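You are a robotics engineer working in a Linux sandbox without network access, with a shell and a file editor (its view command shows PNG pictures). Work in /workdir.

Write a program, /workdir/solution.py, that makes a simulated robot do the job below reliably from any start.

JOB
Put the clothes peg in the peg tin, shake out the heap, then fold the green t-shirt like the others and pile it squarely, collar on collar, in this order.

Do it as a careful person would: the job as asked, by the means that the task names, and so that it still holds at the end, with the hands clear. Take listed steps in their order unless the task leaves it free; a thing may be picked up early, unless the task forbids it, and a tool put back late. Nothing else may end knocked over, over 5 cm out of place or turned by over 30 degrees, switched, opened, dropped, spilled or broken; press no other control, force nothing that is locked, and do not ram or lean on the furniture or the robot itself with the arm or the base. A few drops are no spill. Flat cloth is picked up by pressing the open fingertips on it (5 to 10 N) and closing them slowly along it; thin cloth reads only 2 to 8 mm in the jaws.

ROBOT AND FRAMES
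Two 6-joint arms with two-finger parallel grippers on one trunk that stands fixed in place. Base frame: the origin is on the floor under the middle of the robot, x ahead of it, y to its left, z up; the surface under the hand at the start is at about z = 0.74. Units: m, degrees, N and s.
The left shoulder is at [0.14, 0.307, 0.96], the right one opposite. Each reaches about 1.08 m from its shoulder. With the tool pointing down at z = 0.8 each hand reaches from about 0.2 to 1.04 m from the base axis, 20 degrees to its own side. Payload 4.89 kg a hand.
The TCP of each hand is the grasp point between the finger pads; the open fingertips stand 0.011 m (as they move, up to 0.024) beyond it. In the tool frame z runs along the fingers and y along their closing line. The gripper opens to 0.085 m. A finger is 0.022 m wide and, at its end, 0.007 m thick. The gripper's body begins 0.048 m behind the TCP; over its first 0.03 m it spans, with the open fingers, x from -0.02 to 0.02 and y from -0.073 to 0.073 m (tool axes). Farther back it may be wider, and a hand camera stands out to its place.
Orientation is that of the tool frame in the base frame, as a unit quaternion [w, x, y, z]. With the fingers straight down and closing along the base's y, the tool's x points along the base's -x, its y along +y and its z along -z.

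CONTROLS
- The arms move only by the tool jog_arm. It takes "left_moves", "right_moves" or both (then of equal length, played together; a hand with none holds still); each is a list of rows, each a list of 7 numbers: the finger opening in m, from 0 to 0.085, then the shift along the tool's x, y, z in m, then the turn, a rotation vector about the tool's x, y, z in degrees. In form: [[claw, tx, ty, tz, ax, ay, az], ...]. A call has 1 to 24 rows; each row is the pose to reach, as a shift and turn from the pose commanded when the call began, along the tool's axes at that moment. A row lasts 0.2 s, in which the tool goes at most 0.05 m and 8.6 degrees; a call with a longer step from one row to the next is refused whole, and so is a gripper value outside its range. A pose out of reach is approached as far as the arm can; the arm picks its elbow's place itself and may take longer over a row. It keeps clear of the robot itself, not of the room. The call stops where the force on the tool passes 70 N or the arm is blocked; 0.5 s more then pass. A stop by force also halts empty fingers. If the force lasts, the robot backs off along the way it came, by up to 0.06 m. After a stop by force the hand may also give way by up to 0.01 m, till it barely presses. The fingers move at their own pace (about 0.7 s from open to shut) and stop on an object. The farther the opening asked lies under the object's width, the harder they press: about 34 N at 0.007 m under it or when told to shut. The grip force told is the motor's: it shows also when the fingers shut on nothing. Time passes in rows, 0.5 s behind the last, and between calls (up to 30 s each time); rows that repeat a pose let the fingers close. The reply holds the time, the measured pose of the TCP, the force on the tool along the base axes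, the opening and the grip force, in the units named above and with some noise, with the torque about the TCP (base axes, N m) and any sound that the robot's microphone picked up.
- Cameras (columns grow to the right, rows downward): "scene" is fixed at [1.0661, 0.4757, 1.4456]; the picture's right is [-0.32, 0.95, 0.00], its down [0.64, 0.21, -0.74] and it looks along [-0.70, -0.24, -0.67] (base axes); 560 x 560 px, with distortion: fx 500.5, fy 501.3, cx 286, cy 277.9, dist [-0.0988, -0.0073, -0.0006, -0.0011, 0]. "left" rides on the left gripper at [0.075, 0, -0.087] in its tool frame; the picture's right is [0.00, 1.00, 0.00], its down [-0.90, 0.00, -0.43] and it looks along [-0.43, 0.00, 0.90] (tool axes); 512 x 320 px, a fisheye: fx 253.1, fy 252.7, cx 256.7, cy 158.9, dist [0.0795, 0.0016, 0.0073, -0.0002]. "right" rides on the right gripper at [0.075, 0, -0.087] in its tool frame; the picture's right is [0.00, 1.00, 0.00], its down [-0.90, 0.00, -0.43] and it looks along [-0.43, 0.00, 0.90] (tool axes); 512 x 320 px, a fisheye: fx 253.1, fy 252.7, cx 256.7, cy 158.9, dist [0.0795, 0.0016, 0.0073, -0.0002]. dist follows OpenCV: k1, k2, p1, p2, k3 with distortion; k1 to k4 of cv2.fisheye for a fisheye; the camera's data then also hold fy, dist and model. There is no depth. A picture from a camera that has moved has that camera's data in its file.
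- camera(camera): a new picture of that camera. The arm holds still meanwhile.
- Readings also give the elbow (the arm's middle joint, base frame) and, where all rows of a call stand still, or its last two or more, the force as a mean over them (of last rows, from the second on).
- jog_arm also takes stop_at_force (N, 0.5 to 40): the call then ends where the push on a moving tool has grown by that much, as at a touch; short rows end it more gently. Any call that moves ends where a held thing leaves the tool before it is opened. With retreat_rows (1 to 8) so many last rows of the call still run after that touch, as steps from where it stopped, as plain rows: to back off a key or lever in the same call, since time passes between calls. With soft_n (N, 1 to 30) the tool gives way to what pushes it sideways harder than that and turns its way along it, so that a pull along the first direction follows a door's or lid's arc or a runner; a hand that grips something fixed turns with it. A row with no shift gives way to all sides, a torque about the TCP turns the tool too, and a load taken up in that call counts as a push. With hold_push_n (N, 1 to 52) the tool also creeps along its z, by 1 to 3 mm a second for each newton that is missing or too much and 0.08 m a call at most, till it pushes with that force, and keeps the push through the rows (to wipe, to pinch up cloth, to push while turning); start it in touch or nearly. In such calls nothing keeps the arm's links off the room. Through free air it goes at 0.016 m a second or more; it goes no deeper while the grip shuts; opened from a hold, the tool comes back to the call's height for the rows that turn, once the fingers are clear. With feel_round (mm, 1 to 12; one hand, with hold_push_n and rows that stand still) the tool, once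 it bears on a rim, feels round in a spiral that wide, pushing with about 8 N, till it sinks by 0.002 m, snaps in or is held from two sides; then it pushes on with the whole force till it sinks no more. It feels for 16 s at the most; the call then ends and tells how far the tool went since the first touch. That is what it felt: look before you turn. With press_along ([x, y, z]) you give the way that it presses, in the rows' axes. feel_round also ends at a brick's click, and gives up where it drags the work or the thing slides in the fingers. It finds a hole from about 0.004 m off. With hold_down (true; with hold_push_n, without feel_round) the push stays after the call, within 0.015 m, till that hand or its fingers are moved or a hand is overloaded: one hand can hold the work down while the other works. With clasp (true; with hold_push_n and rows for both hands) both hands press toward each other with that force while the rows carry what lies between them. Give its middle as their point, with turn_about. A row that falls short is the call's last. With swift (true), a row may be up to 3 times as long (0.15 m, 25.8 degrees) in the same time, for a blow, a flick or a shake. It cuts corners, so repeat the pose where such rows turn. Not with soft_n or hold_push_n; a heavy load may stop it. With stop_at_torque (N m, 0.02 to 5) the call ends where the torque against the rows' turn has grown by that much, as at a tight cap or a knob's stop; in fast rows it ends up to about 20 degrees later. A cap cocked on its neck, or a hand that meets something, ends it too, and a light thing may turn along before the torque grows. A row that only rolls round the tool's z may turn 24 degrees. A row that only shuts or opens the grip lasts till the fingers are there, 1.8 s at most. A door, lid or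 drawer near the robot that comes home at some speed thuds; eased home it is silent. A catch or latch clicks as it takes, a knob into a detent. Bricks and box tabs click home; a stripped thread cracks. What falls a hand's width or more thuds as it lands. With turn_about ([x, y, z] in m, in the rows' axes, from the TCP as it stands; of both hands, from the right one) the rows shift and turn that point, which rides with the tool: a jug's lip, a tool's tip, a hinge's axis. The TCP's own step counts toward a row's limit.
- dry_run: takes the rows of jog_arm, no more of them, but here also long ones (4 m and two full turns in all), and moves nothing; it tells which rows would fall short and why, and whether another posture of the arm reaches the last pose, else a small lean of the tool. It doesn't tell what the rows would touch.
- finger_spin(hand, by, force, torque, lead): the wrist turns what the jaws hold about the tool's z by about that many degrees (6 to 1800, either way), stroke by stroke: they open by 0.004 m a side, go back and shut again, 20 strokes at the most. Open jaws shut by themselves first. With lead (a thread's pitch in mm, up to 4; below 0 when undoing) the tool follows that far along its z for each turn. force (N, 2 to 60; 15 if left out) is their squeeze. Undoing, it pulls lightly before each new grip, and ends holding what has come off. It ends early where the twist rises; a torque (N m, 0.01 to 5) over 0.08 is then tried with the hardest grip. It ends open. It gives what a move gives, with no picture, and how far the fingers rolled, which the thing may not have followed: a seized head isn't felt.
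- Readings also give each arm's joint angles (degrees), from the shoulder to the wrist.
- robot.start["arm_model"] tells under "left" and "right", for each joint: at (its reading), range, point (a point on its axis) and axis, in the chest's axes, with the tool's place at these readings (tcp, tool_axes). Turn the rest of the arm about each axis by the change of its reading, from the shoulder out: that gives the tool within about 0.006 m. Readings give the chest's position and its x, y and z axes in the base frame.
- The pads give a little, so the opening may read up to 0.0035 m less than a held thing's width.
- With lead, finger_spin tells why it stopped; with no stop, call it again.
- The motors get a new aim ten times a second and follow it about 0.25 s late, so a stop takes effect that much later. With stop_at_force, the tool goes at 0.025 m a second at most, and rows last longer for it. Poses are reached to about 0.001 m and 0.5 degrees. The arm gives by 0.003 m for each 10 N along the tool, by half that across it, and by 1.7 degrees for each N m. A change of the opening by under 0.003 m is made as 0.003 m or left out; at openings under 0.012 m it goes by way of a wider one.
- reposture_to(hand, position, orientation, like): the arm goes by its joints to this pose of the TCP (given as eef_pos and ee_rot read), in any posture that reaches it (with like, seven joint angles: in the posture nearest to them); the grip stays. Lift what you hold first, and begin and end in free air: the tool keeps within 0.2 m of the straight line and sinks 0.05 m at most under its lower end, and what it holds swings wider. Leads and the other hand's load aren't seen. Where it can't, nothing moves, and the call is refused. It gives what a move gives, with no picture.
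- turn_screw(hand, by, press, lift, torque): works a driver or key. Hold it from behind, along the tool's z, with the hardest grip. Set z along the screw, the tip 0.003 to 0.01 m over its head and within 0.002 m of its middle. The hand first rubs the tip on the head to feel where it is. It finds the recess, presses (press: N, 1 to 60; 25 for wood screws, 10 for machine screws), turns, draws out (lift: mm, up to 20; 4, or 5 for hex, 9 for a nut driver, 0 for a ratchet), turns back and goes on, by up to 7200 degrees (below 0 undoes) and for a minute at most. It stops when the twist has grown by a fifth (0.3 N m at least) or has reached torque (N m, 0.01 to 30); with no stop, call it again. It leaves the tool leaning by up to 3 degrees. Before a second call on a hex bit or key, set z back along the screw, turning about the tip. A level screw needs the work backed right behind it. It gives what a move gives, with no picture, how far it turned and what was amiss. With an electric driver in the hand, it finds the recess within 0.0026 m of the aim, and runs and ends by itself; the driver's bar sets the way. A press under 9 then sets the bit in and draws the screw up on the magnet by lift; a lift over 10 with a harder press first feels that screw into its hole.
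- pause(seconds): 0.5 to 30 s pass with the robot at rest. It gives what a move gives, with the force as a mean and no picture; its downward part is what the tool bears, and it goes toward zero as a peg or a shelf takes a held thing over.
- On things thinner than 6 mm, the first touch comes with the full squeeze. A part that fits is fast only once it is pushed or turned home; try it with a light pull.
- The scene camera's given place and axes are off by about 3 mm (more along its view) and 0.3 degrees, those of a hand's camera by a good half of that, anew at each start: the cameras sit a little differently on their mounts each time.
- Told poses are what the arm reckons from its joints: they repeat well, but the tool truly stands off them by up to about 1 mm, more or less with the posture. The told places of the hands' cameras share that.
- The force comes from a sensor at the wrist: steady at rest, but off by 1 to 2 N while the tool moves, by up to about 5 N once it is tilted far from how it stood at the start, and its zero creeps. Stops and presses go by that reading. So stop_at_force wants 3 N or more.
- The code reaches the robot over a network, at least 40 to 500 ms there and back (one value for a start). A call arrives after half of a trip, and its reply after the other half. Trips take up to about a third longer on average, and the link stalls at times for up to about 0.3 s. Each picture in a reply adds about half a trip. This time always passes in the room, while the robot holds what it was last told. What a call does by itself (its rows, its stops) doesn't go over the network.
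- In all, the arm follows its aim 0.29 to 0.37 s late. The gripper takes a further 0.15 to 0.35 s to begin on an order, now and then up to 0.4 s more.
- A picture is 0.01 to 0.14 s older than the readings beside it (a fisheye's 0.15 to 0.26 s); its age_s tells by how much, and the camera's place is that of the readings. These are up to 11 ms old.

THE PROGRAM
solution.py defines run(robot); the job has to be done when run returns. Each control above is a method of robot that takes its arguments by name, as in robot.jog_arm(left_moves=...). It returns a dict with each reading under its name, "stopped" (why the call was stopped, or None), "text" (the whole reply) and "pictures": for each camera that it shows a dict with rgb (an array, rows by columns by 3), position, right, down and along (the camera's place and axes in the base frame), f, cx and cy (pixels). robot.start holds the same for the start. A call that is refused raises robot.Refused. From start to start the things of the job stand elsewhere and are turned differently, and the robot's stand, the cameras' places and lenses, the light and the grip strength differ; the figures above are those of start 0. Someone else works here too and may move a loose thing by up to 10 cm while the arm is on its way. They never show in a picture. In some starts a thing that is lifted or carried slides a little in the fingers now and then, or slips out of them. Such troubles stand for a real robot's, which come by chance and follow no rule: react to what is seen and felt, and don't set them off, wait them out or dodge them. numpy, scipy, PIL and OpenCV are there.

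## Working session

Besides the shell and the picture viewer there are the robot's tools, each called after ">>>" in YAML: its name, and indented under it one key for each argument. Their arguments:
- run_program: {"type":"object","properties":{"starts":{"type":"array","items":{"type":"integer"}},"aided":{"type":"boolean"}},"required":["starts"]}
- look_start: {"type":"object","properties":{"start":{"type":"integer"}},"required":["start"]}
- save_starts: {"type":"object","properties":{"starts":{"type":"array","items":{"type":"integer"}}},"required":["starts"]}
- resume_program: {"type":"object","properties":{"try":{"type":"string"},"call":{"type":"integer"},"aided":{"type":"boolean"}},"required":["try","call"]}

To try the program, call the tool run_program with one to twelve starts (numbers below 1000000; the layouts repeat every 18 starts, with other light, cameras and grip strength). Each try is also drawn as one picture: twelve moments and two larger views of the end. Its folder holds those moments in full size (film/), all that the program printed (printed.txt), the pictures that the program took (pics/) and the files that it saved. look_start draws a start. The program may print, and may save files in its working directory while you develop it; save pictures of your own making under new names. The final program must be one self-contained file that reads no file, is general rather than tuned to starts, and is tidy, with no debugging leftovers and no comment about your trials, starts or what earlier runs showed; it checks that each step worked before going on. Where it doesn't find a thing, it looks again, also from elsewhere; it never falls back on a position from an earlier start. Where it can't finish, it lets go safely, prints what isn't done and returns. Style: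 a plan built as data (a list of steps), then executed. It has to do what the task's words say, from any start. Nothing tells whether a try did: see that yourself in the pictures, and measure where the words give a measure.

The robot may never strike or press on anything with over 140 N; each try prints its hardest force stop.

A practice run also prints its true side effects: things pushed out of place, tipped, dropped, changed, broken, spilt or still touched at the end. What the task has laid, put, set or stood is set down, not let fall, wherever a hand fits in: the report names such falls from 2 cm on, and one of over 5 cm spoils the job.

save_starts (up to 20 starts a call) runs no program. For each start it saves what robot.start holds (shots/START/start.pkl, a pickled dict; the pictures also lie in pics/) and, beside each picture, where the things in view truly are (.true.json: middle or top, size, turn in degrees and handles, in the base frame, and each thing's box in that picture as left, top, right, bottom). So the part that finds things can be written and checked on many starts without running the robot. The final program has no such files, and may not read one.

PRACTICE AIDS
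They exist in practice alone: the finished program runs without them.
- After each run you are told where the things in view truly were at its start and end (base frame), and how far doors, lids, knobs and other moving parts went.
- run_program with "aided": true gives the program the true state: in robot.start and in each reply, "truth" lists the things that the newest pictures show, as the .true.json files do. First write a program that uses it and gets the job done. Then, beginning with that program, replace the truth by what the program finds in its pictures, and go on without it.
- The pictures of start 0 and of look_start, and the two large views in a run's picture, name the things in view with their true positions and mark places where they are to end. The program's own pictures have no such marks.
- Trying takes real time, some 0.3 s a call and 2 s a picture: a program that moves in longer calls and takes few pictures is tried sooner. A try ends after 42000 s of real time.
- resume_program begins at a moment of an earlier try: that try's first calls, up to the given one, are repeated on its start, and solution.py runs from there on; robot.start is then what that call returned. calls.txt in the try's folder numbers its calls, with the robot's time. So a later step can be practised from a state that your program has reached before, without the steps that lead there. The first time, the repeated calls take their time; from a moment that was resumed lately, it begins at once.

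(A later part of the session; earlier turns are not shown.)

```bash
cd /workdir && wc -l src/*.py solution.py && cat src/a_head.py src/b_arms.py
```

```text
    84 src/a_head.py
   218 src/b_arms.py
   339 src/c_see.py
   546 src/e_job.py
    44 src/z_plan.py
  1308 solution.py
  2539 total
"""Puts the peg in its tin, shakes out the green t-shirt, folds it and lays it on the pile.

The shirt is opened with the help of gravity: hanging from anywhere, its lowest point is a corner, and
from corner to corner the hands work their way to the hem. Each fold is made by pinching the shirt at
both ends of the crease, lifting it and laying it down again; the last one is laid straight on the pile.
Lengths are in metres and angles in degrees.
"""
from collections import namedtuple
from contextlib import suppress

import cv2
import numpy as np
from scipy import ndimage
from scipy.optimize import least_squares
from scipy.spatial.transform import Rotation

HANDS = ("left", "right")
SIDE = {"left": 1.0, "right": -1.0}
OTHER = {"left": "right", "right": "left"}
OPEN, SHUT = 0.085, 0.0
UP = np.array([0.0, 0.0, 1.0])
ROUGH_TABLE_HEIGHT = 0.74
TIN_WIDTH, TIN_HEIGHT = 0.1, 0.04
SHIRT_LENGTH, SHIRT_WIDTH, SLEEVE_SPAN, SHIRT_AREA = 0.68, 0.48, 0.78, 0.35
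SQUARE = np.array([[1, 1], [-1, 1], [-1, -1], [1, -1]]) / 2


class Setback(Exception):
    """A step didn't bring about what it should."""


# ---------------------------------------------------------------- plane geometry

def heading(angle):
    return np.array([np.cos(np.radians(angle)), np.sin(np.radians(angle))])


def bearing(vector):
    return np.degrees(np.arctan2(vector[1], vector[0]))


def wrap(angle, period=360.0):
    return (angle + period / 2) % period - period / 2


def length(vector):
    return np.linalg.norm(vector, axis=-1)


def unit(vector):
    return vector / (length(vector)[..., None] + 1e-12)


class Frame:
    """An origin and a direction in the plane of the table."""

    def __init__(self, origin, angle):
        self.origin = np.array(origin, float)
        self.angle = float(angle)
        self.axes = np.array([heading(angle), heading(angle + 90)])

    def base(self, local):
        return self.origin + np.asarray(local, float) @ self.axes

    def local(self, base):
        return (np.asarray(base, float)[..., :2] - self.origin) @ self.axes.T


def bounding_box(points):
    """The smallest rectangle round the points: its frame, with x along the long side, and its size."""
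    middle, size, angle = cv2.minAreaRect((points * 1000).astype(np.float32))
    return Frame(np.array(middle) / 1000, angle + 90 * (size[1] > size[0])), np.sort(size)[::-1] / 1000


def extreme(points, direction, depth=0.008):
    """The middle of the points that lie farthest in a direction."""
    reach = points @ unit(np.asarray(direction, float))
    return points[reach > reach.max() - depth].mean(0)


def along_lines(corners, spacing=0.01):
    corners = np.asarray(corners, float)
    return np.vstack([np.linspace(a, b, max(2, int(length(b - a) / spacing) + 1))
                      for a, b in zip(corners, corners[1:])])


# ---------------------------------------------------------------- arms

TIP = 0.024
Goal = namedtuple("Goal", "position rotation opening", defaults=(None, None, None))
Pace = namedtuple("Pace", "step turn")
GENTLE, STEADY, BRISK, FLING = Pace(0.025, 8), Pace(0.045, 8), Pace(0.09, 20), Pace(0.146, 25)


def pointing_down(yaw=0.0, pitch=0.0, roll=0.0):
    """At yaw 0 the fingers close along y; pitch swings them ahead and roll to the left."""
    return Rotation.from_euler("yxz", [-pitch, roll, yaw], degrees=True) * Rotation.from_quat([0, 1, 0, 0])


class Reach:
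    """What one arm can reach, and how far its tool has to lean for that."""

    SIDE_OFFSET, WRIST_LINK, TOOL_LENGTH = 0.134, 0.1, 0.242 + TIP
    SPAN = (0.22, 0.802)
    LEANS = np.radians(np.arange(-40.0, 100.1, 1.0))

    def __init__(self, start, hand):
        self.side = SIDE[hand]
        self.shoulder = np.add(start["chest position"], start["arm_model"][hand]["point"][0])

    def azimuth(self, points):
        """The direction of the arm's plane, in radians, with the wrist over these points."""
        offset = np.asarray(points)[..., :2] - self.shoulder[:2]
        return (np.arctan2(offset[..., 1], offset[..., 0])
                + self.side * np.arcsin(np.minimum(1, self.SIDE_OFFSET / length(offset))))

    def across(self, points):
        angle = self.azimuth(points)
        return np.stack([-np.sin(angle), np.cos(angle), np.zeros_like(angle)], -1)

    def lean(self, points, rotations, table):
        """The rotations, leant as little as the arm needs, and how far each point stays out of reach."""
        axis = -self.across(points)[:, None]
        wished = rotations.apply(UP).reshape(-1, 1, 3)
        cos, sin = np.cos(self.LEANS)[:, None], np.sin(self.LEANS)[:, None]
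        tool = wished * cos + np.cross(axis, wished) * sin + axis * (axis * wished).sum(-1)[..., None] * (1 - cos)
        wrist = points[:, None] - self.TOOL_LENGTH * tool
        across = self.across(wrist)
        forearm_end = wrist - self.WRIST_LINK * unit(np.cross(tool, across))
        arm = forearm_end - self.shoulder
        span = length(arm - across * (arm * across).sum(-1)[..., None])
        miss = np.maximum(0, np.maximum(span - self.SPAN[1], self.SPAN[0] - span))
        miss += 5 * np.maximum(0, table + 0.19 - forearm_end[..., 2])
        best = np.argmin(miss + 0.01 * np.abs(self.LEANS), axis=1)
        leant = Rotation.from_rotvec(axis[:, 0] * self.LEANS[best, None]) * rotations
        return leant, miss[np.arange(len(best)), best]


class Arms:
    """Moves both hands through goals in the base frame. A hand's position is the tip of its shut fingers."""

    def __init__(self, robot):
        self.robot = robot
        self.table = ROUGH_TABLE_HEIGHT
        self.reach = {hand: Reach(robot.start, hand) for hand in HANDS}
        self.read(robot.start)
        self.wished = dict(self.rotation)
        self.opening = {hand: min(OPEN, self.gap(hand)) for hand in HANDS}

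    def read(self, reply):
        self.reply = reply
        self.rotation = {hand: Rotation.from_quat(np.roll(reply[hand + "_ee_rot"], -1)) for hand in HANDS}
        self.tcp = {hand: np.array(reply[hand + "_eef_pos"], float) for hand in HANDS}
        self.position = {hand: self.tcp[hand] + self.rotation[hand].apply(TIP * UP) for hand in HANDS}

    def gap(self, hand):
        return self.reply[hand + "_finger_gap"]

    def force(self, hand):
        return np.array(self.reply.get(hand + "_mean force", self.reply[hand + "_ft_force"]), float)

    def holds(self, hand):
        return self.opening[hand] == SHUT and 0.0006 < self.gap(hand) < 0.03

    def shortfall(self, hand, points):
        return self.reach[hand].lean(np.reshape(points, (-1, 3)), pointing_down(), self.table)[1]

    def must_lean(self, hand, goal):
        leant = self.reach[hand].lean(goal.position[None], goal.rotation, self.table)[0]
        return (leant * goal.rotation.inv()).magnitude()[0] > 0.01

    def upright_margin(self, hand, places):
        """How much farther out than these places the hand could still stand upright on the table."""
        return 0.91 - length(places[..., :2] - self.reach[hand].shoulder[:2])

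    def elbow_room(self, left, right):
        """How far the nearer hand stays from the arm that reaches past it."""
        return np.max([((left - right)[..., :2] * self.reach[hand].across(place)[..., :2]).sum(-1)
                       for hand, place in zip(HANDS, (left, right))], axis=0)

    def easy_yaw(self, hand, point, yaw, period=180.0):
        """Of the yaws that come to the same for the fingers, the one nearest the middle of the wrist's range."""
        middle = np.degrees(self.reach[hand].azimuth(point)) - 25 * SIDE[hand]
        return middle + wrap(yaw - middle, period)

    def leg_rows(self, starts, goals, pace, least):
        """Rows along one straight leg, spaced so that no hand goes or turns faster than the pace."""
        def poses(hand, parts):
            start, goal = starts[hand], goals[hand]
            points = start.position + parts[:, None] * (goal.position - start.position)
            turn = Rotation.from_rotvec(parts[:, None] * (start.rotation.inv() * goal.rotation).as_rotvec())
            turns = self.reach[hand].lean(points, start.rotation * turn, self.table)[0]
            return points - turns.apply(TIP * UP), turns

        fine = np.linspace(0, 1, 21)
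        effort = np.full(len(fine) - 1, least / (len(fine) - 1))
        for hand in starts:
            points, turns = poses(hand, fine)
            effort = np.max([effort, length(np.diff(points, axis=0)) / pace.step,
                             np.degrees((turns[:-1].inv() * turns[1:]).magnitude()) / pace.turn], axis=0)
        effort = np.r_[0, np.cumsum(effort)]
        parts = np.interp(np.linspace(0, effort[-1], int(np.ceil(effort[-1] - 1e-6)) + 1)[1:], effort, fine)
        return {hand: list(zip(*poses(hand, parts), np.interp(parts, [0, 1], [starts[hand].opening,
                                                                             goals[hand].opening])))
                for hand in starts}

    def tracks(self, legs, pace):
        """The rows of each hand that the legs move, and the goals at which they end."""
        now = {hand: Goal(self.position[hand], self.wished[hand], self.opening[hand])
               for hand in HANDS if any(hand in leg for leg in legs)}
        tracks = {hand: [] for hand in now}
        for leg in legs:
            goals = {hand: Goal(*(old if new is None else new for old, new in zip(now[hand], leg.get(hand, Goal()))))
                     for hand in now}
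            for hand, rows in self.leg_rows(now, goals, leg.get("pace", pace), leg.get("rows", 1)).items():
                tracks[hand] += rows
            now = goals
        return tracks, now

    def can_move(self, *legs):
        tracks = self.tracks(legs, FLING)[0]
        reply = self.robot.dry_run(**{hand + "_moves": self.jog_rows(hand, rows[:24], True)
                                      for hand, rows in tracks.items()})
        return "fall short" not in reply["text"]

    def move(self, *legs, pace=BRISK, **options):
        """Each leg maps hands to goals; it may also give its own "pace" and its least number of "rows".
        Tells whether a force that was asked for has stopped the move."""
        tracks, goals = self.tracks(legs, pace)
        if any(leg.get("pace", pace).step > STEADY.step for leg in legs):
            options["swift"] = True
        for first in range(0, len(next(iter(tracks.values()))), 24):
            moves = {hand + "_moves": self.jog_rows(hand, rows[first:first + 24], "swift" in options)
                     for hand, rows in tracks.items()}
            self.read(self.robot.jog_arm(**moves, **options))
            self.opening.update({hand: moves[hand + "_moves"][-1][0] for hand in tracks})
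            if self.reply["stopped"]:
                break
        if "stop_at_force" in options:
            return bool(self.reply["stopped"])
        if self.reply["stopped"] or any(length(goal.position - self.position[hand]) > 0.12 for hand, goal in goals.items()):
            self.wished.update({hand: self.rotation[hand] for hand in goals})
            raise Setback("a move was cut short: " + (self.reply["stopped"] or "the arm can't get there"))
        self.wished.update({hand: goal.rotation for hand, goal in goals.items()})
        return False

    def jog_rows(self, hand, poses, swift):
        """Poses of the TCP as rows of jog_arm, held within its limits for one row."""
        longest, widest = (0.149, np.radians(25.5)) if swift else (0.0495, np.radians(8.5))
        position, rotation = self.tcp[hand], self.rotation[hand]
        back = rotation.inv()
        rows = []
        for point, turn, opening in poses:
            shift, swing = point - position, (rotation.inv() * turn).as_rotvec()
            position = position + shift * min(1, longest / (length(shift) + 1e-12))
            rotation = rotation * Rotation.from_rotvec(swing * min(1, widest / (length(swing) + 1e-12)))
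            rows.append([float(opening)] + back.apply(position - self.tcp[hand]).tolist()
                        + (back * rotation).as_rotvec(degrees=True).tolist())
        return rows

    def shifted(self, hands, shift, opening=None):
        return {hand: Goal(self.position[hand] + shift, None, opening) for hand in hands}

    def touch_down(self, hand, depth):
        """Lowers a hand till it touches; gives the height of what it touches."""
        if not self.move(self.shifted([hand], -depth * UP), pace=Pace(0.003, 8), stop_at_force=4):
            raise Setback("the hand found nothing to touch")
        return self.position[hand][2] + drawn_back(self.gap(hand))


def drawn_back(opening):
    """How far the fingertips draw back toward the wrist as they open."""
    return np.interp(opening, [0.02, 0.04, 0.06, 0.075, OPEN], [0, 0.0015, 0.005, 0.009, 0.013])


class Hold:
    """Both hands with the shirt between them. They keep their grips on it wherever they carry it."""

    def __init__(self, arms, angle=None):
        line = (arms.position["left"] - arms.position["right"])[:2]
        back = Rotation.from_euler("z", 90 - bearing(line) if angle is None else -angle, degrees=True)
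        self.arms, self.width, self.pitch = arms, length(line), 0.0
        self.grips = {hand: back * arms.wished[hand] for hand in HANDS}

    def at(self, frame, x, height, slack=0.0, opening=None, **timing):
        """The leg that brings the hands to both sides of a frame's x axis, at a height over the table."""
        turn = Rotation.from_euler("yz", [-self.pitch, frame.angle], degrees=True)
        return {hand: Goal(np.r_[frame.base([x, SIDE[hand] * (self.width - slack) / 2]), self.arms.table + height],
                           turn * self.grips[hand], opening) for hand in HANDS} | timing

    def release(self, frame, x, height, sweep):
        """The legs that open both hands and lift them off, brushing the pinched edge over by the sweep along x."""
        return [self.at(frame, x, height, opening=0.035), {"rows": 3}, self.at(frame, x + sweep, height + 0.01),
                self.at(frame, x + sweep, height + 0.05), self.at(frame, x, height + 0.13, pace=STEADY)]

    def farthest(self, frame, x, height):
        """As much of the way to x as both arms can go."""
        while any(self.arms.shortfall(hand, goal.position)[0] for hand, goal in self.at(frame, x, height).items()):
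            if frame.base([x, 0])[0] < 0.5:
                break
            x -= 0.01
        return x
```

```bash
cd /workdir && cat src/c_see.py
```

```text
# ---------------------------------------------------------------- pictures

OPEN_FINGERS = [np.array(outline) for outline in (
    [[0, 300], [48, 250], [105, 246], [148, 190], [175, 192], [177, 235], [160, 305], [352, 305], [335, 235],
     [338, 190], [364, 189], [410, 245], [465, 247], [511, 300], [511, 319], [0, 319]],)]
FINGERS_FIRST_ROW = 160


def grown(mask, pixels):
    disc = cv2.getStructuringElement(cv2.MORPH_ELLIPSE, (2 * pixels + 1,) * 2)
    return cv2.dilate(mask.astype(np.uint8), disc) > 0


def shrunk(mask, pixels):
    return ~grown(~mask, pixels)


def patches(mask, least=1):
    """The connected parts of a mask, the largest first."""
    _, labels, stats, _ = cv2.connectedComponentsWithStats(mask.astype(np.uint8))
    areas = stats[1:, cv2.CC_STAT_AREA]
    return [labels == index + 1 for index in np.argsort(-areas)[:20] if areas[index] >= least]


class View:
    """A picture with its camera. Colours are told apart by the ratios green : red and blue : green."""

    def __init__(self, picture, fingers_open=True, tints=None):
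        self.tints = tints
        self.rgb = np.asarray(picture["rgb"], np.float32)
        self.eye = np.array(picture["position"], float)
        self.axes = np.array([picture["right"], picture["down"], picture["along"]], float)
        self.focal = np.array([picture["f"], picture.get("fy", picture["f"])])
        self.middle = np.array([picture["cx"], picture["cy"]])
        self.dist = np.array(picture.get("dist", np.zeros(5)), float)
        self.fisheye = picture.get("model") == "fisheye"
        red, green, blue = np.moveaxis(np.log(cv2.GaussianBlur(self.rgb, (0, 0), 0.8) + 6), -1, 0)
        self.greenness, self.blueness, self.lightness = green - red, blue - green, red
        self.clear = np.ones(red.shape, np.float32)
        if self.fisheye and fingers_open:
            cv2.fillPoly(self.clear, OPEN_FINGERS, 0)
        elif self.fisheye:
            self.clear[FINGERS_FIRST_ROW:] = 0

    def project(self, points):
        """The pixels of points in the base frame; far outside where the lens doesn't see them."""
        x, y, z = np.moveaxis(((points - self.eye) @ self.axes.T).astype(np.float32), -1, 0)
        k = self.dist.tolist()
        if self.fisheye:
            radius = np.hypot(x, y) + 1e-9
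            angle = np.arctan2(radius, z)
            s = angle * angle
            scale = angle * (1 + s * (k[0] + s * (k[1] + s * (k[2] + s * k[3])))) / radius
            x, y, seen = x * scale, y * scale, angle < 1.3
        else:
            x, y = x / np.maximum(z, 1e-2), y / np.maximum(z, 1e-2)
            s = x * x + y * y
            scale = 1 + s * (k[0] + s * (k[1] + s * k[4]))
            x, y, seen = (x * scale + 2 * k[2] * x * y + k[3] * (s + 2 * x * x),
                          y * scale + k[2] * (s + 2 * y * y) + 2 * k[3] * x * y, s < 1.2)
        return np.where(seen[..., None], np.stack([x, y], -1) * self.focal + self.middle, -99).astype(np.float32)

    def shirt(self):
        """The pixels of green cloth."""
        share = (self.greenness - self.tints.table_greenness) / (self.tints.greenness - self.tints.table_greenness)
        not_blue = self.blueness < self.tints.blueness + 0.21
        core = grown(shrunk((share > 0.6) & not_blue, 1), 1)
        return core | (grown(core, 1) & not_blue & (share > 0.4))

    def pile(self):
        """The pixels of blue things."""
        cool = self.greenness + self.blueness
        sure = shrunk((self.blueness > self.tints.blueness + 0.26)
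                      & (cool > self.tints.greenness + self.tints.blueness + 0.08), 2)
        if sure.sum() < 50:
            return sure
        blueness, coolness = np.median(self.blueness[sure]), np.median(cool[sure])
        core = grown(shrunk((self.blueness > blueness - 0.15) & (cool > coolness - 0.25), 1), 1)
        return core | (grown(core, 1) & (cool > coolness - 0.5) & (self.blueness > blueness - 0.35))


class Chart:
    """Pictures laid flat on a level plane, in cells of equal size."""

    def __init__(self, views, height, middle, half_size, cell=0.0025):
        self.views, self.cell = views, cell
        self.corner = np.asarray(middle, float) - half_size
        rows, columns = (np.arange(int(2 * half / cell)) * cell for half in np.broadcast_to(half_size, 2))
        self.grid = self.corner + np.stack(np.meshgrid(rows, columns, indexing="ij"), -1)
        points = np.dstack([self.grid, np.full(self.grid.shape[:2], height)])
        self.pixels = [view.project(points) for view in views]
        self.seen_by = self.layers(lambda view: view.clear) > 0.99
        self.seen = self.seen_by.any(0)
        distances = np.array([length(self.grid - view.eye[:2]) for view in views])
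        self.nearest = np.argmin(distances + 10 * ~self.seen_by, axis=0)

    def layers(self, quantity):
        return np.array([cv2.remap(quantity(view).astype(np.float32), pixels, None, cv2.INTER_LINEAR)
                         for view, pixels in zip(self.views, self.pixels)])

    def of(self, quantity):
        """A quantity in each cell, taken from the camera that is most nearly over it."""
        return np.take_along_axis(self.layers(quantity), self.nearest[None], 0)[0] * self.seen

    def of_colours(self):
        """The logarithms of red, green and blue in each cell."""
        return np.log(np.dstack([self.of(lambda view: view.rgb[..., k]) for k in range(3)]) + 20)

    def mean_over(self, cells, offsets):
        """For each cell, the mean of the cells that lie at these offsets from it."""
        steps = np.round(offsets / self.cell).astype(int)
        radius = np.abs(steps).max()
        kernel = np.zeros((2 * radius + 1,) * 2, np.float32)
        kernel[tuple((steps + radius).T)] = 1
        return cv2.filter2D(np.asarray(cells, np.float32), -1, kernel / kernel.sum(), borderType=cv2.BORDER_CONSTANT)

    def at(self, cells, points):
        index = np.moveaxis((np.asarray(points) - self.corner) / self.cell, -1, 0)
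        return ndimage.map_coordinates(np.asarray(cells, np.float32), index, order=1, mode="nearest")

    def cells(self, distance):
        return max(1, int(round(distance / self.cell)))

    def area(self, mask):
        return mask.sum() * self.cell ** 2

    def against_surroundings(self, quantity):
        """For each picture, a quantity less its median over the neighbourhood; NaN where it isn't seen."""
        result = []
        for layer, seen in zip(self.layers(quantity), self.seen_by):
            if seen.any():
                stride = self.cells(0.015)
                coarse = ndimage.median_filter(np.where(seen, layer, np.median(layer[seen]))[::stride, ::stride], 15)
                layer = layer - cv2.resize(coarse, layer.shape[::-1])
            result.append(np.where(seen, layer, np.nan))
        return np.array(result)

    def agreed(self, masks):
        """Where all pictures that see a place find the same, as they do only at about the plane's height."""
        near = [grown(mask, self.cells(0.012)) | ~seen for mask, seen in zip(masks, self.seen_by)]
        return np.all(near, axis=0) & np.take_along_axis(masks, self.nearest[None], 0)[0]

    def is_whole(self, mask):
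        inside = np.zeros_like(mask)
        inside[1:-1, 1:-1] = self.seen[1:-1, 1:-1]
        return not (grown(mask, 2) & ~inside).any()


Tints = namedtuple("Tints", "greenness blueness table_greenness")


def find_heap(chart):
    """The greenest spot of a chart, and the colours that the shirt and the table have in its camera."""
    greenness, blueness = chart.of(lambda view: view.greenness), chart.of(lambda view: view.blueness)
    green = np.where(chart.seen, np.minimum(greenness, 0.35) - 1.5 * np.maximum(0, blueness + 0.06), -0.3)
    place = chart.grid.reshape(-1, 2)[cv2.blur(green, (chart.cells(0.13),) * 2).argmax()]
    distance = np.where(chart.seen, length(chart.grid - place), np.inf)
    heap, around = distance < 0.05, np.abs(distance - 0.18) < 0.04
    if not heap.any() or not around.any() or np.median(greenness[heap]) < np.median(greenness[around]) + 0.17:
        return None, None
    return place, Tints(np.median(greenness[heap]), np.median(blueness[heap]), np.median(greenness[around]))


def find_peg(chart):
    """A slim red thing with nothing but table round it; its frame has x along it."""
    redness = chart.against_surroundings(lambda view: view.blueness / 3 - view.greenness)
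    strength = np.nan_to_num(np.take_along_axis(redness, chart.nearest[None], 0)[0])
    red = chart.agreed(redness > 0.09)
    found = []
    for patch in patches(grown(red, chart.cells(0.009))):
        peak = np.percentile(strength[patch & red], 90)
        frame, size = bounding_box(chart.grid[patch & (strength > 0.35 * peak)])
        rim = grown(patch, chart.cells(0.008)) & ~patch
        if 0.04 < size[0] < 0.095 and size[1] < 0.03 and chart.is_whole(patch):
            found.append((peak - 2 * np.abs(strength[rim]).mean() - 4 * abs(size[0] - 0.072), frame))
    score, frame = max(found, key=lambda entry: entry[0], default=(0, None))
    return frame if score > 0.03 else None


def find_tin(chart):
    """A yellow thing with a square rim and plain table round it."""
    colours = chart.of_colours()
    slopes = np.stack([ndimage.gaussian_filter(colours, [0.003 / chart.cell] * 2 + [0], order) / chart.cell
                       for order in ([1, 0, 0], [0, 1, 0])], -1) * shrunk(chart.seen, 3)[..., None, None]
    square = SQUARE[[0, 1, 2, 3, 0]] * TIN_WIDTH
    busy = np.tanh(length(length(slopes)) / 20)
    yellow = chart.of(lambda view: (view.blueness < -0.33) & (view.greenness < 0.06))
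    best = (0.2, None)
    for angle in range(0, 90, 5):
        frame = Frame([0, 0], angle)
        strengths = np.tanh(np.linalg.norm(slopes @ frame.axes.T.astype(np.float32), axis=2) / 20)
        lengthwise = strengths[..., 1] - strengths[..., 0]
        sides = [chart.mean_over(lengthwise * (-1) ** k, frame.base(np.linspace(*square[k:k + 2], 21)[3:-3]))
                 for k in range(4)]
        score = (np.min(sides, 0) + np.mean(sides, 0) - 1.5 * chart.mean_over(busy, along_lines(frame.base(1.7 * square)))
                 - (chart.mean_over(yellow, along_lines(frame.base(0.9 * square))) < 0.5))
        if score.max() > best[0]:
            best = (score.max(), Frame(chart.grid.reshape(-1, 2)[score.argmax()], angle))
    DBG('tin score', best[0])  #dbg
    return best[1]


def lies_in_tin(chart, tin):
    """Whether something as large as the peg, and much redder than the tin, lies on its floor."""
    floor = np.abs(tin.local(chart.grid)).max(-1) < 0.42 * TIN_WIDTH
    redness = chart.of(lambda view: view.blueness / 3 - view.greenness)
    red = floor & (redness > np.median(redness[floor]) + 0.3)
    DBG('red in tin', chart.area(red) * 1e4, np.percentile(redness[floor], [10, 50, 80, 93]))  #dbg
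    return chart.area(red) > 0.0003


Pile = namedtuple("Pile", "frame length width")


def find_pile(chart):
    """The top shirt of the pile; its frame lies in its middle, with x toward the collar."""
    for patch in patches(chart.of(View.pile) > 0.5, 0.05 / chart.cell ** 2):
        points = chart.grid[patch]
        frame, size = bounding_box(points)
        if chart.area(patch) < 0.85 * size.prod() or not 1.15 < size[0] / size[1] < 1.6 or not chart.is_whole(patch):
            continue
        x, y = frame.local(points).T
        flanks = np.abs(np.abs(y) / size[1] - 0.45) < 0.02
        if np.ptp(x[flanks]) / 2 + x[flanks].min() > 0:
            frame, x, y = Frame(frame.origin, frame.angle + 180), -x, -y
        stations = np.linspace(-0.4, 0.3, 15) * size[0]
        edges = np.array([[f(y[np.abs(x - station) < 0.005]) for f in (np.min, np.max)] for station in stations])
        slope, offset = np.polyfit(stations, edges.mean(1), 1)
        frame = Frame(frame.base([0, offset]), frame.angle + np.degrees(slope))
        x = frame.local(points)[:, 0]
        return Pile(Frame(frame.base([(x.min() + x.max()) / 2, 0]), frame.angle), np.ptp(x), np.median(np.diff(edges)))
    return None


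def find_table_edge(chart, things):
    """The table's near edge: the sharpest straight change of colour between the robot and the things."""
    colours = [chart.of(lambda view: view.greenness), chart.of(lambda view: view.blueness)]
    depths, best = np.arange(-0.16, -0.008, 0.004), (-1, None)
    for angle in np.arange(-25, 25.1, 1.0):
        local = Frame([0, 0], angle).local(things)
        frame = Frame(local[:, 0].min() * heading(angle), angle)
        line = np.stack(np.meshgrid(depths, np.linspace(local[:, 1].min(), local[:, 1].max(), 40), indexing="ij"), -1)
        inner, outer = frame.base(line + [0.007, 0]), frame.base(line - [0.007, 0])
        seen = (chart.at(chart.seen, inner) > 0.99) & (chart.at(chart.seen, outer) > 0.99)
        steps = [np.clip(chart.at(colour, inner) - chart.at(colour, outer), -0.12, 0.12) * seen for colour in colours]
        score = np.hypot(*np.mean(steps, axis=2))
        if score.max() > best[0]:
            best = (score.max(), Frame(frame.base([depths[score.argmax()], 0]), angle))
    return best[1]


class Outline:
    """The green shirt as it is seen from above."""

    def __init__(self, chart):
        self.chart = chart
        self.green = chart.of(View.shirt) > 0.5
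        parts = patches(shrunk(grown(self.green, 2), 2), 0.001 / chart.cell ** 2)
        if not parts:
            raise Setback("the green t-shirt isn't in view")
        self.mask = ndimage.binary_fill_holes(parts[0])
        self.points = chart.grid[self.mask]
        self.middle = self.points.mean(0)
        self.area = chart.area(self.mask)
        inside, outside = (cv2.distanceTransform(mask.astype(np.uint8), cv2.DIST_L2, 5)
                           for mask in (self.mask, ~self.mask))
        self.depths = cv2.GaussianBlur(inside - outside, (0, 0), 1) * chart.cell

    def depth(self, points):
        """How far points lie inside the outline; negative outside."""
        return self.chart.at(self.depths, points)

    def tip(self, direction, inset):
        """Where to pinch the tip that points most nearly in a direction, and the way that it points."""
        end = extreme(self.points, direction, 0.005)
        outward = unit(end - self.points[length(self.points - end) < 0.06].mean(0))
        return Frame(end - inset * outward, bearing(outward))

    def is_hem_corner(self, tip):
        """Whether two long, straight edges meet about squarely at a tip."""
        edge = self.mask & ~shrunk(self.mask, 1) & shrunk(self.chart.seen, 3)
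        local = tip.local(self.chart.grid[edge])
        angles = []
        for side in SIDE.values():
            points = local[(local[:, 1] * side > 0) & (length(local) > 0.035) & (length(local) < 0.21)]
            if len(points) < 0.08 / self.chart.cell:
                return False
            frame, size = bounding_box(points)
            if size[1] > 0.016:
                return False
            angles.append(frame.angle)
        return abs(wrap(angles[0] - angles[1], 180)) > 70

    def shows_print(self):
        """Whether the light, thin strokes of the print on the shirt's front are to be seen."""
        lightness = self.chart.of(lambda view: view.lightness)
        inner = self.depths > 0.012
        disc = cv2.getStructuringElement(cv2.MORPH_ELLIPSE, (self.chart.cells(0.05),) * 2)
        background = np.maximum(cv2.morphologyEx(lightness, cv2.MORPH_OPEN, disc), np.median(lightness[inner]))
        DBG('print area', *[self.chart.area(inner & (lightness > background + t)) * 1e4 for t in (0.3, 0.45, 0.6)])  #dbg
        return self.chart.area(inner & (lightness > background + 0.45)) > 0.0008

    def cuts(self, frame, axis, stations):
        """Where lines across one axis of a frame enter and leave the outline; NaN where they miss it."""
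        local = frame.local(self.points)
        cuts = [local[np.abs(local[:, axis] - station) < 0.004, 1 - axis] for station in stations]
        return np.array([[cut.min(), cut.max()] if len(cut) else [np.nan] * 2 for cut in cuts])


Body = namedtuple("Body", "frame width skew reach roughness")


def find_body(outline, angle):
    """The shirt's body: a straight hem, lying against an angle, between two parallel sides.
    The frame stands in the middle of the hem, with x along the body; reach is the way to the collar."""
    right, left = (extreme(outline.points, heading(angle + turn)) for turn in (-135, 135))
    frame = Frame((left + right) / 2, bearing(left - right) - 90)
    stations = np.linspace(0.1, 0.45, 12) * SHIRT_LENGTH
    sides = outline.cuts(frame, 0, stations)
    if np.isnan(sides).any():
        return None
    slope, offset = np.polyfit(stations, sides.mean(1), 1)
    frame = Frame(frame.base([0, offset]), frame.angle + np.degrees(np.arctan(slope)))
    sides = outline.cuts(frame, 0, stations)
    width = np.median(np.diff(sides))
    stations = np.linspace(-0.4, 0.4, 61) * width
    ends = outline.cuts(frame, 1, stations)
    if np.isnan(ends).any() or width < 0.6 * SHIRT_WIDTH:
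        return None
    hem, top = ends.T
    skew, start = np.polyfit(stations, hem, 1)
    roughness = max(np.ptp(sides, axis=0).max(), np.ptp(hem - skew * stations))
    peaks = [top[np.abs(stations - side * 0.085) < 0.045].max() for side in SIDE.values()]
    collar_shows = min(peaks) > top[np.abs(stations) < 0.03].min() + 0.007
    DBG('collar', np.array(peaks) - start, top[np.abs(stations) < 0.03].min() - start, collar_shows)  #dbg
    reach = np.mean(peaks) - start if collar_shows else SHIRT_LENGTH
    return Body(Frame(frame.base([start, 0]), frame.angle), width, skew, reach, roughness)
```

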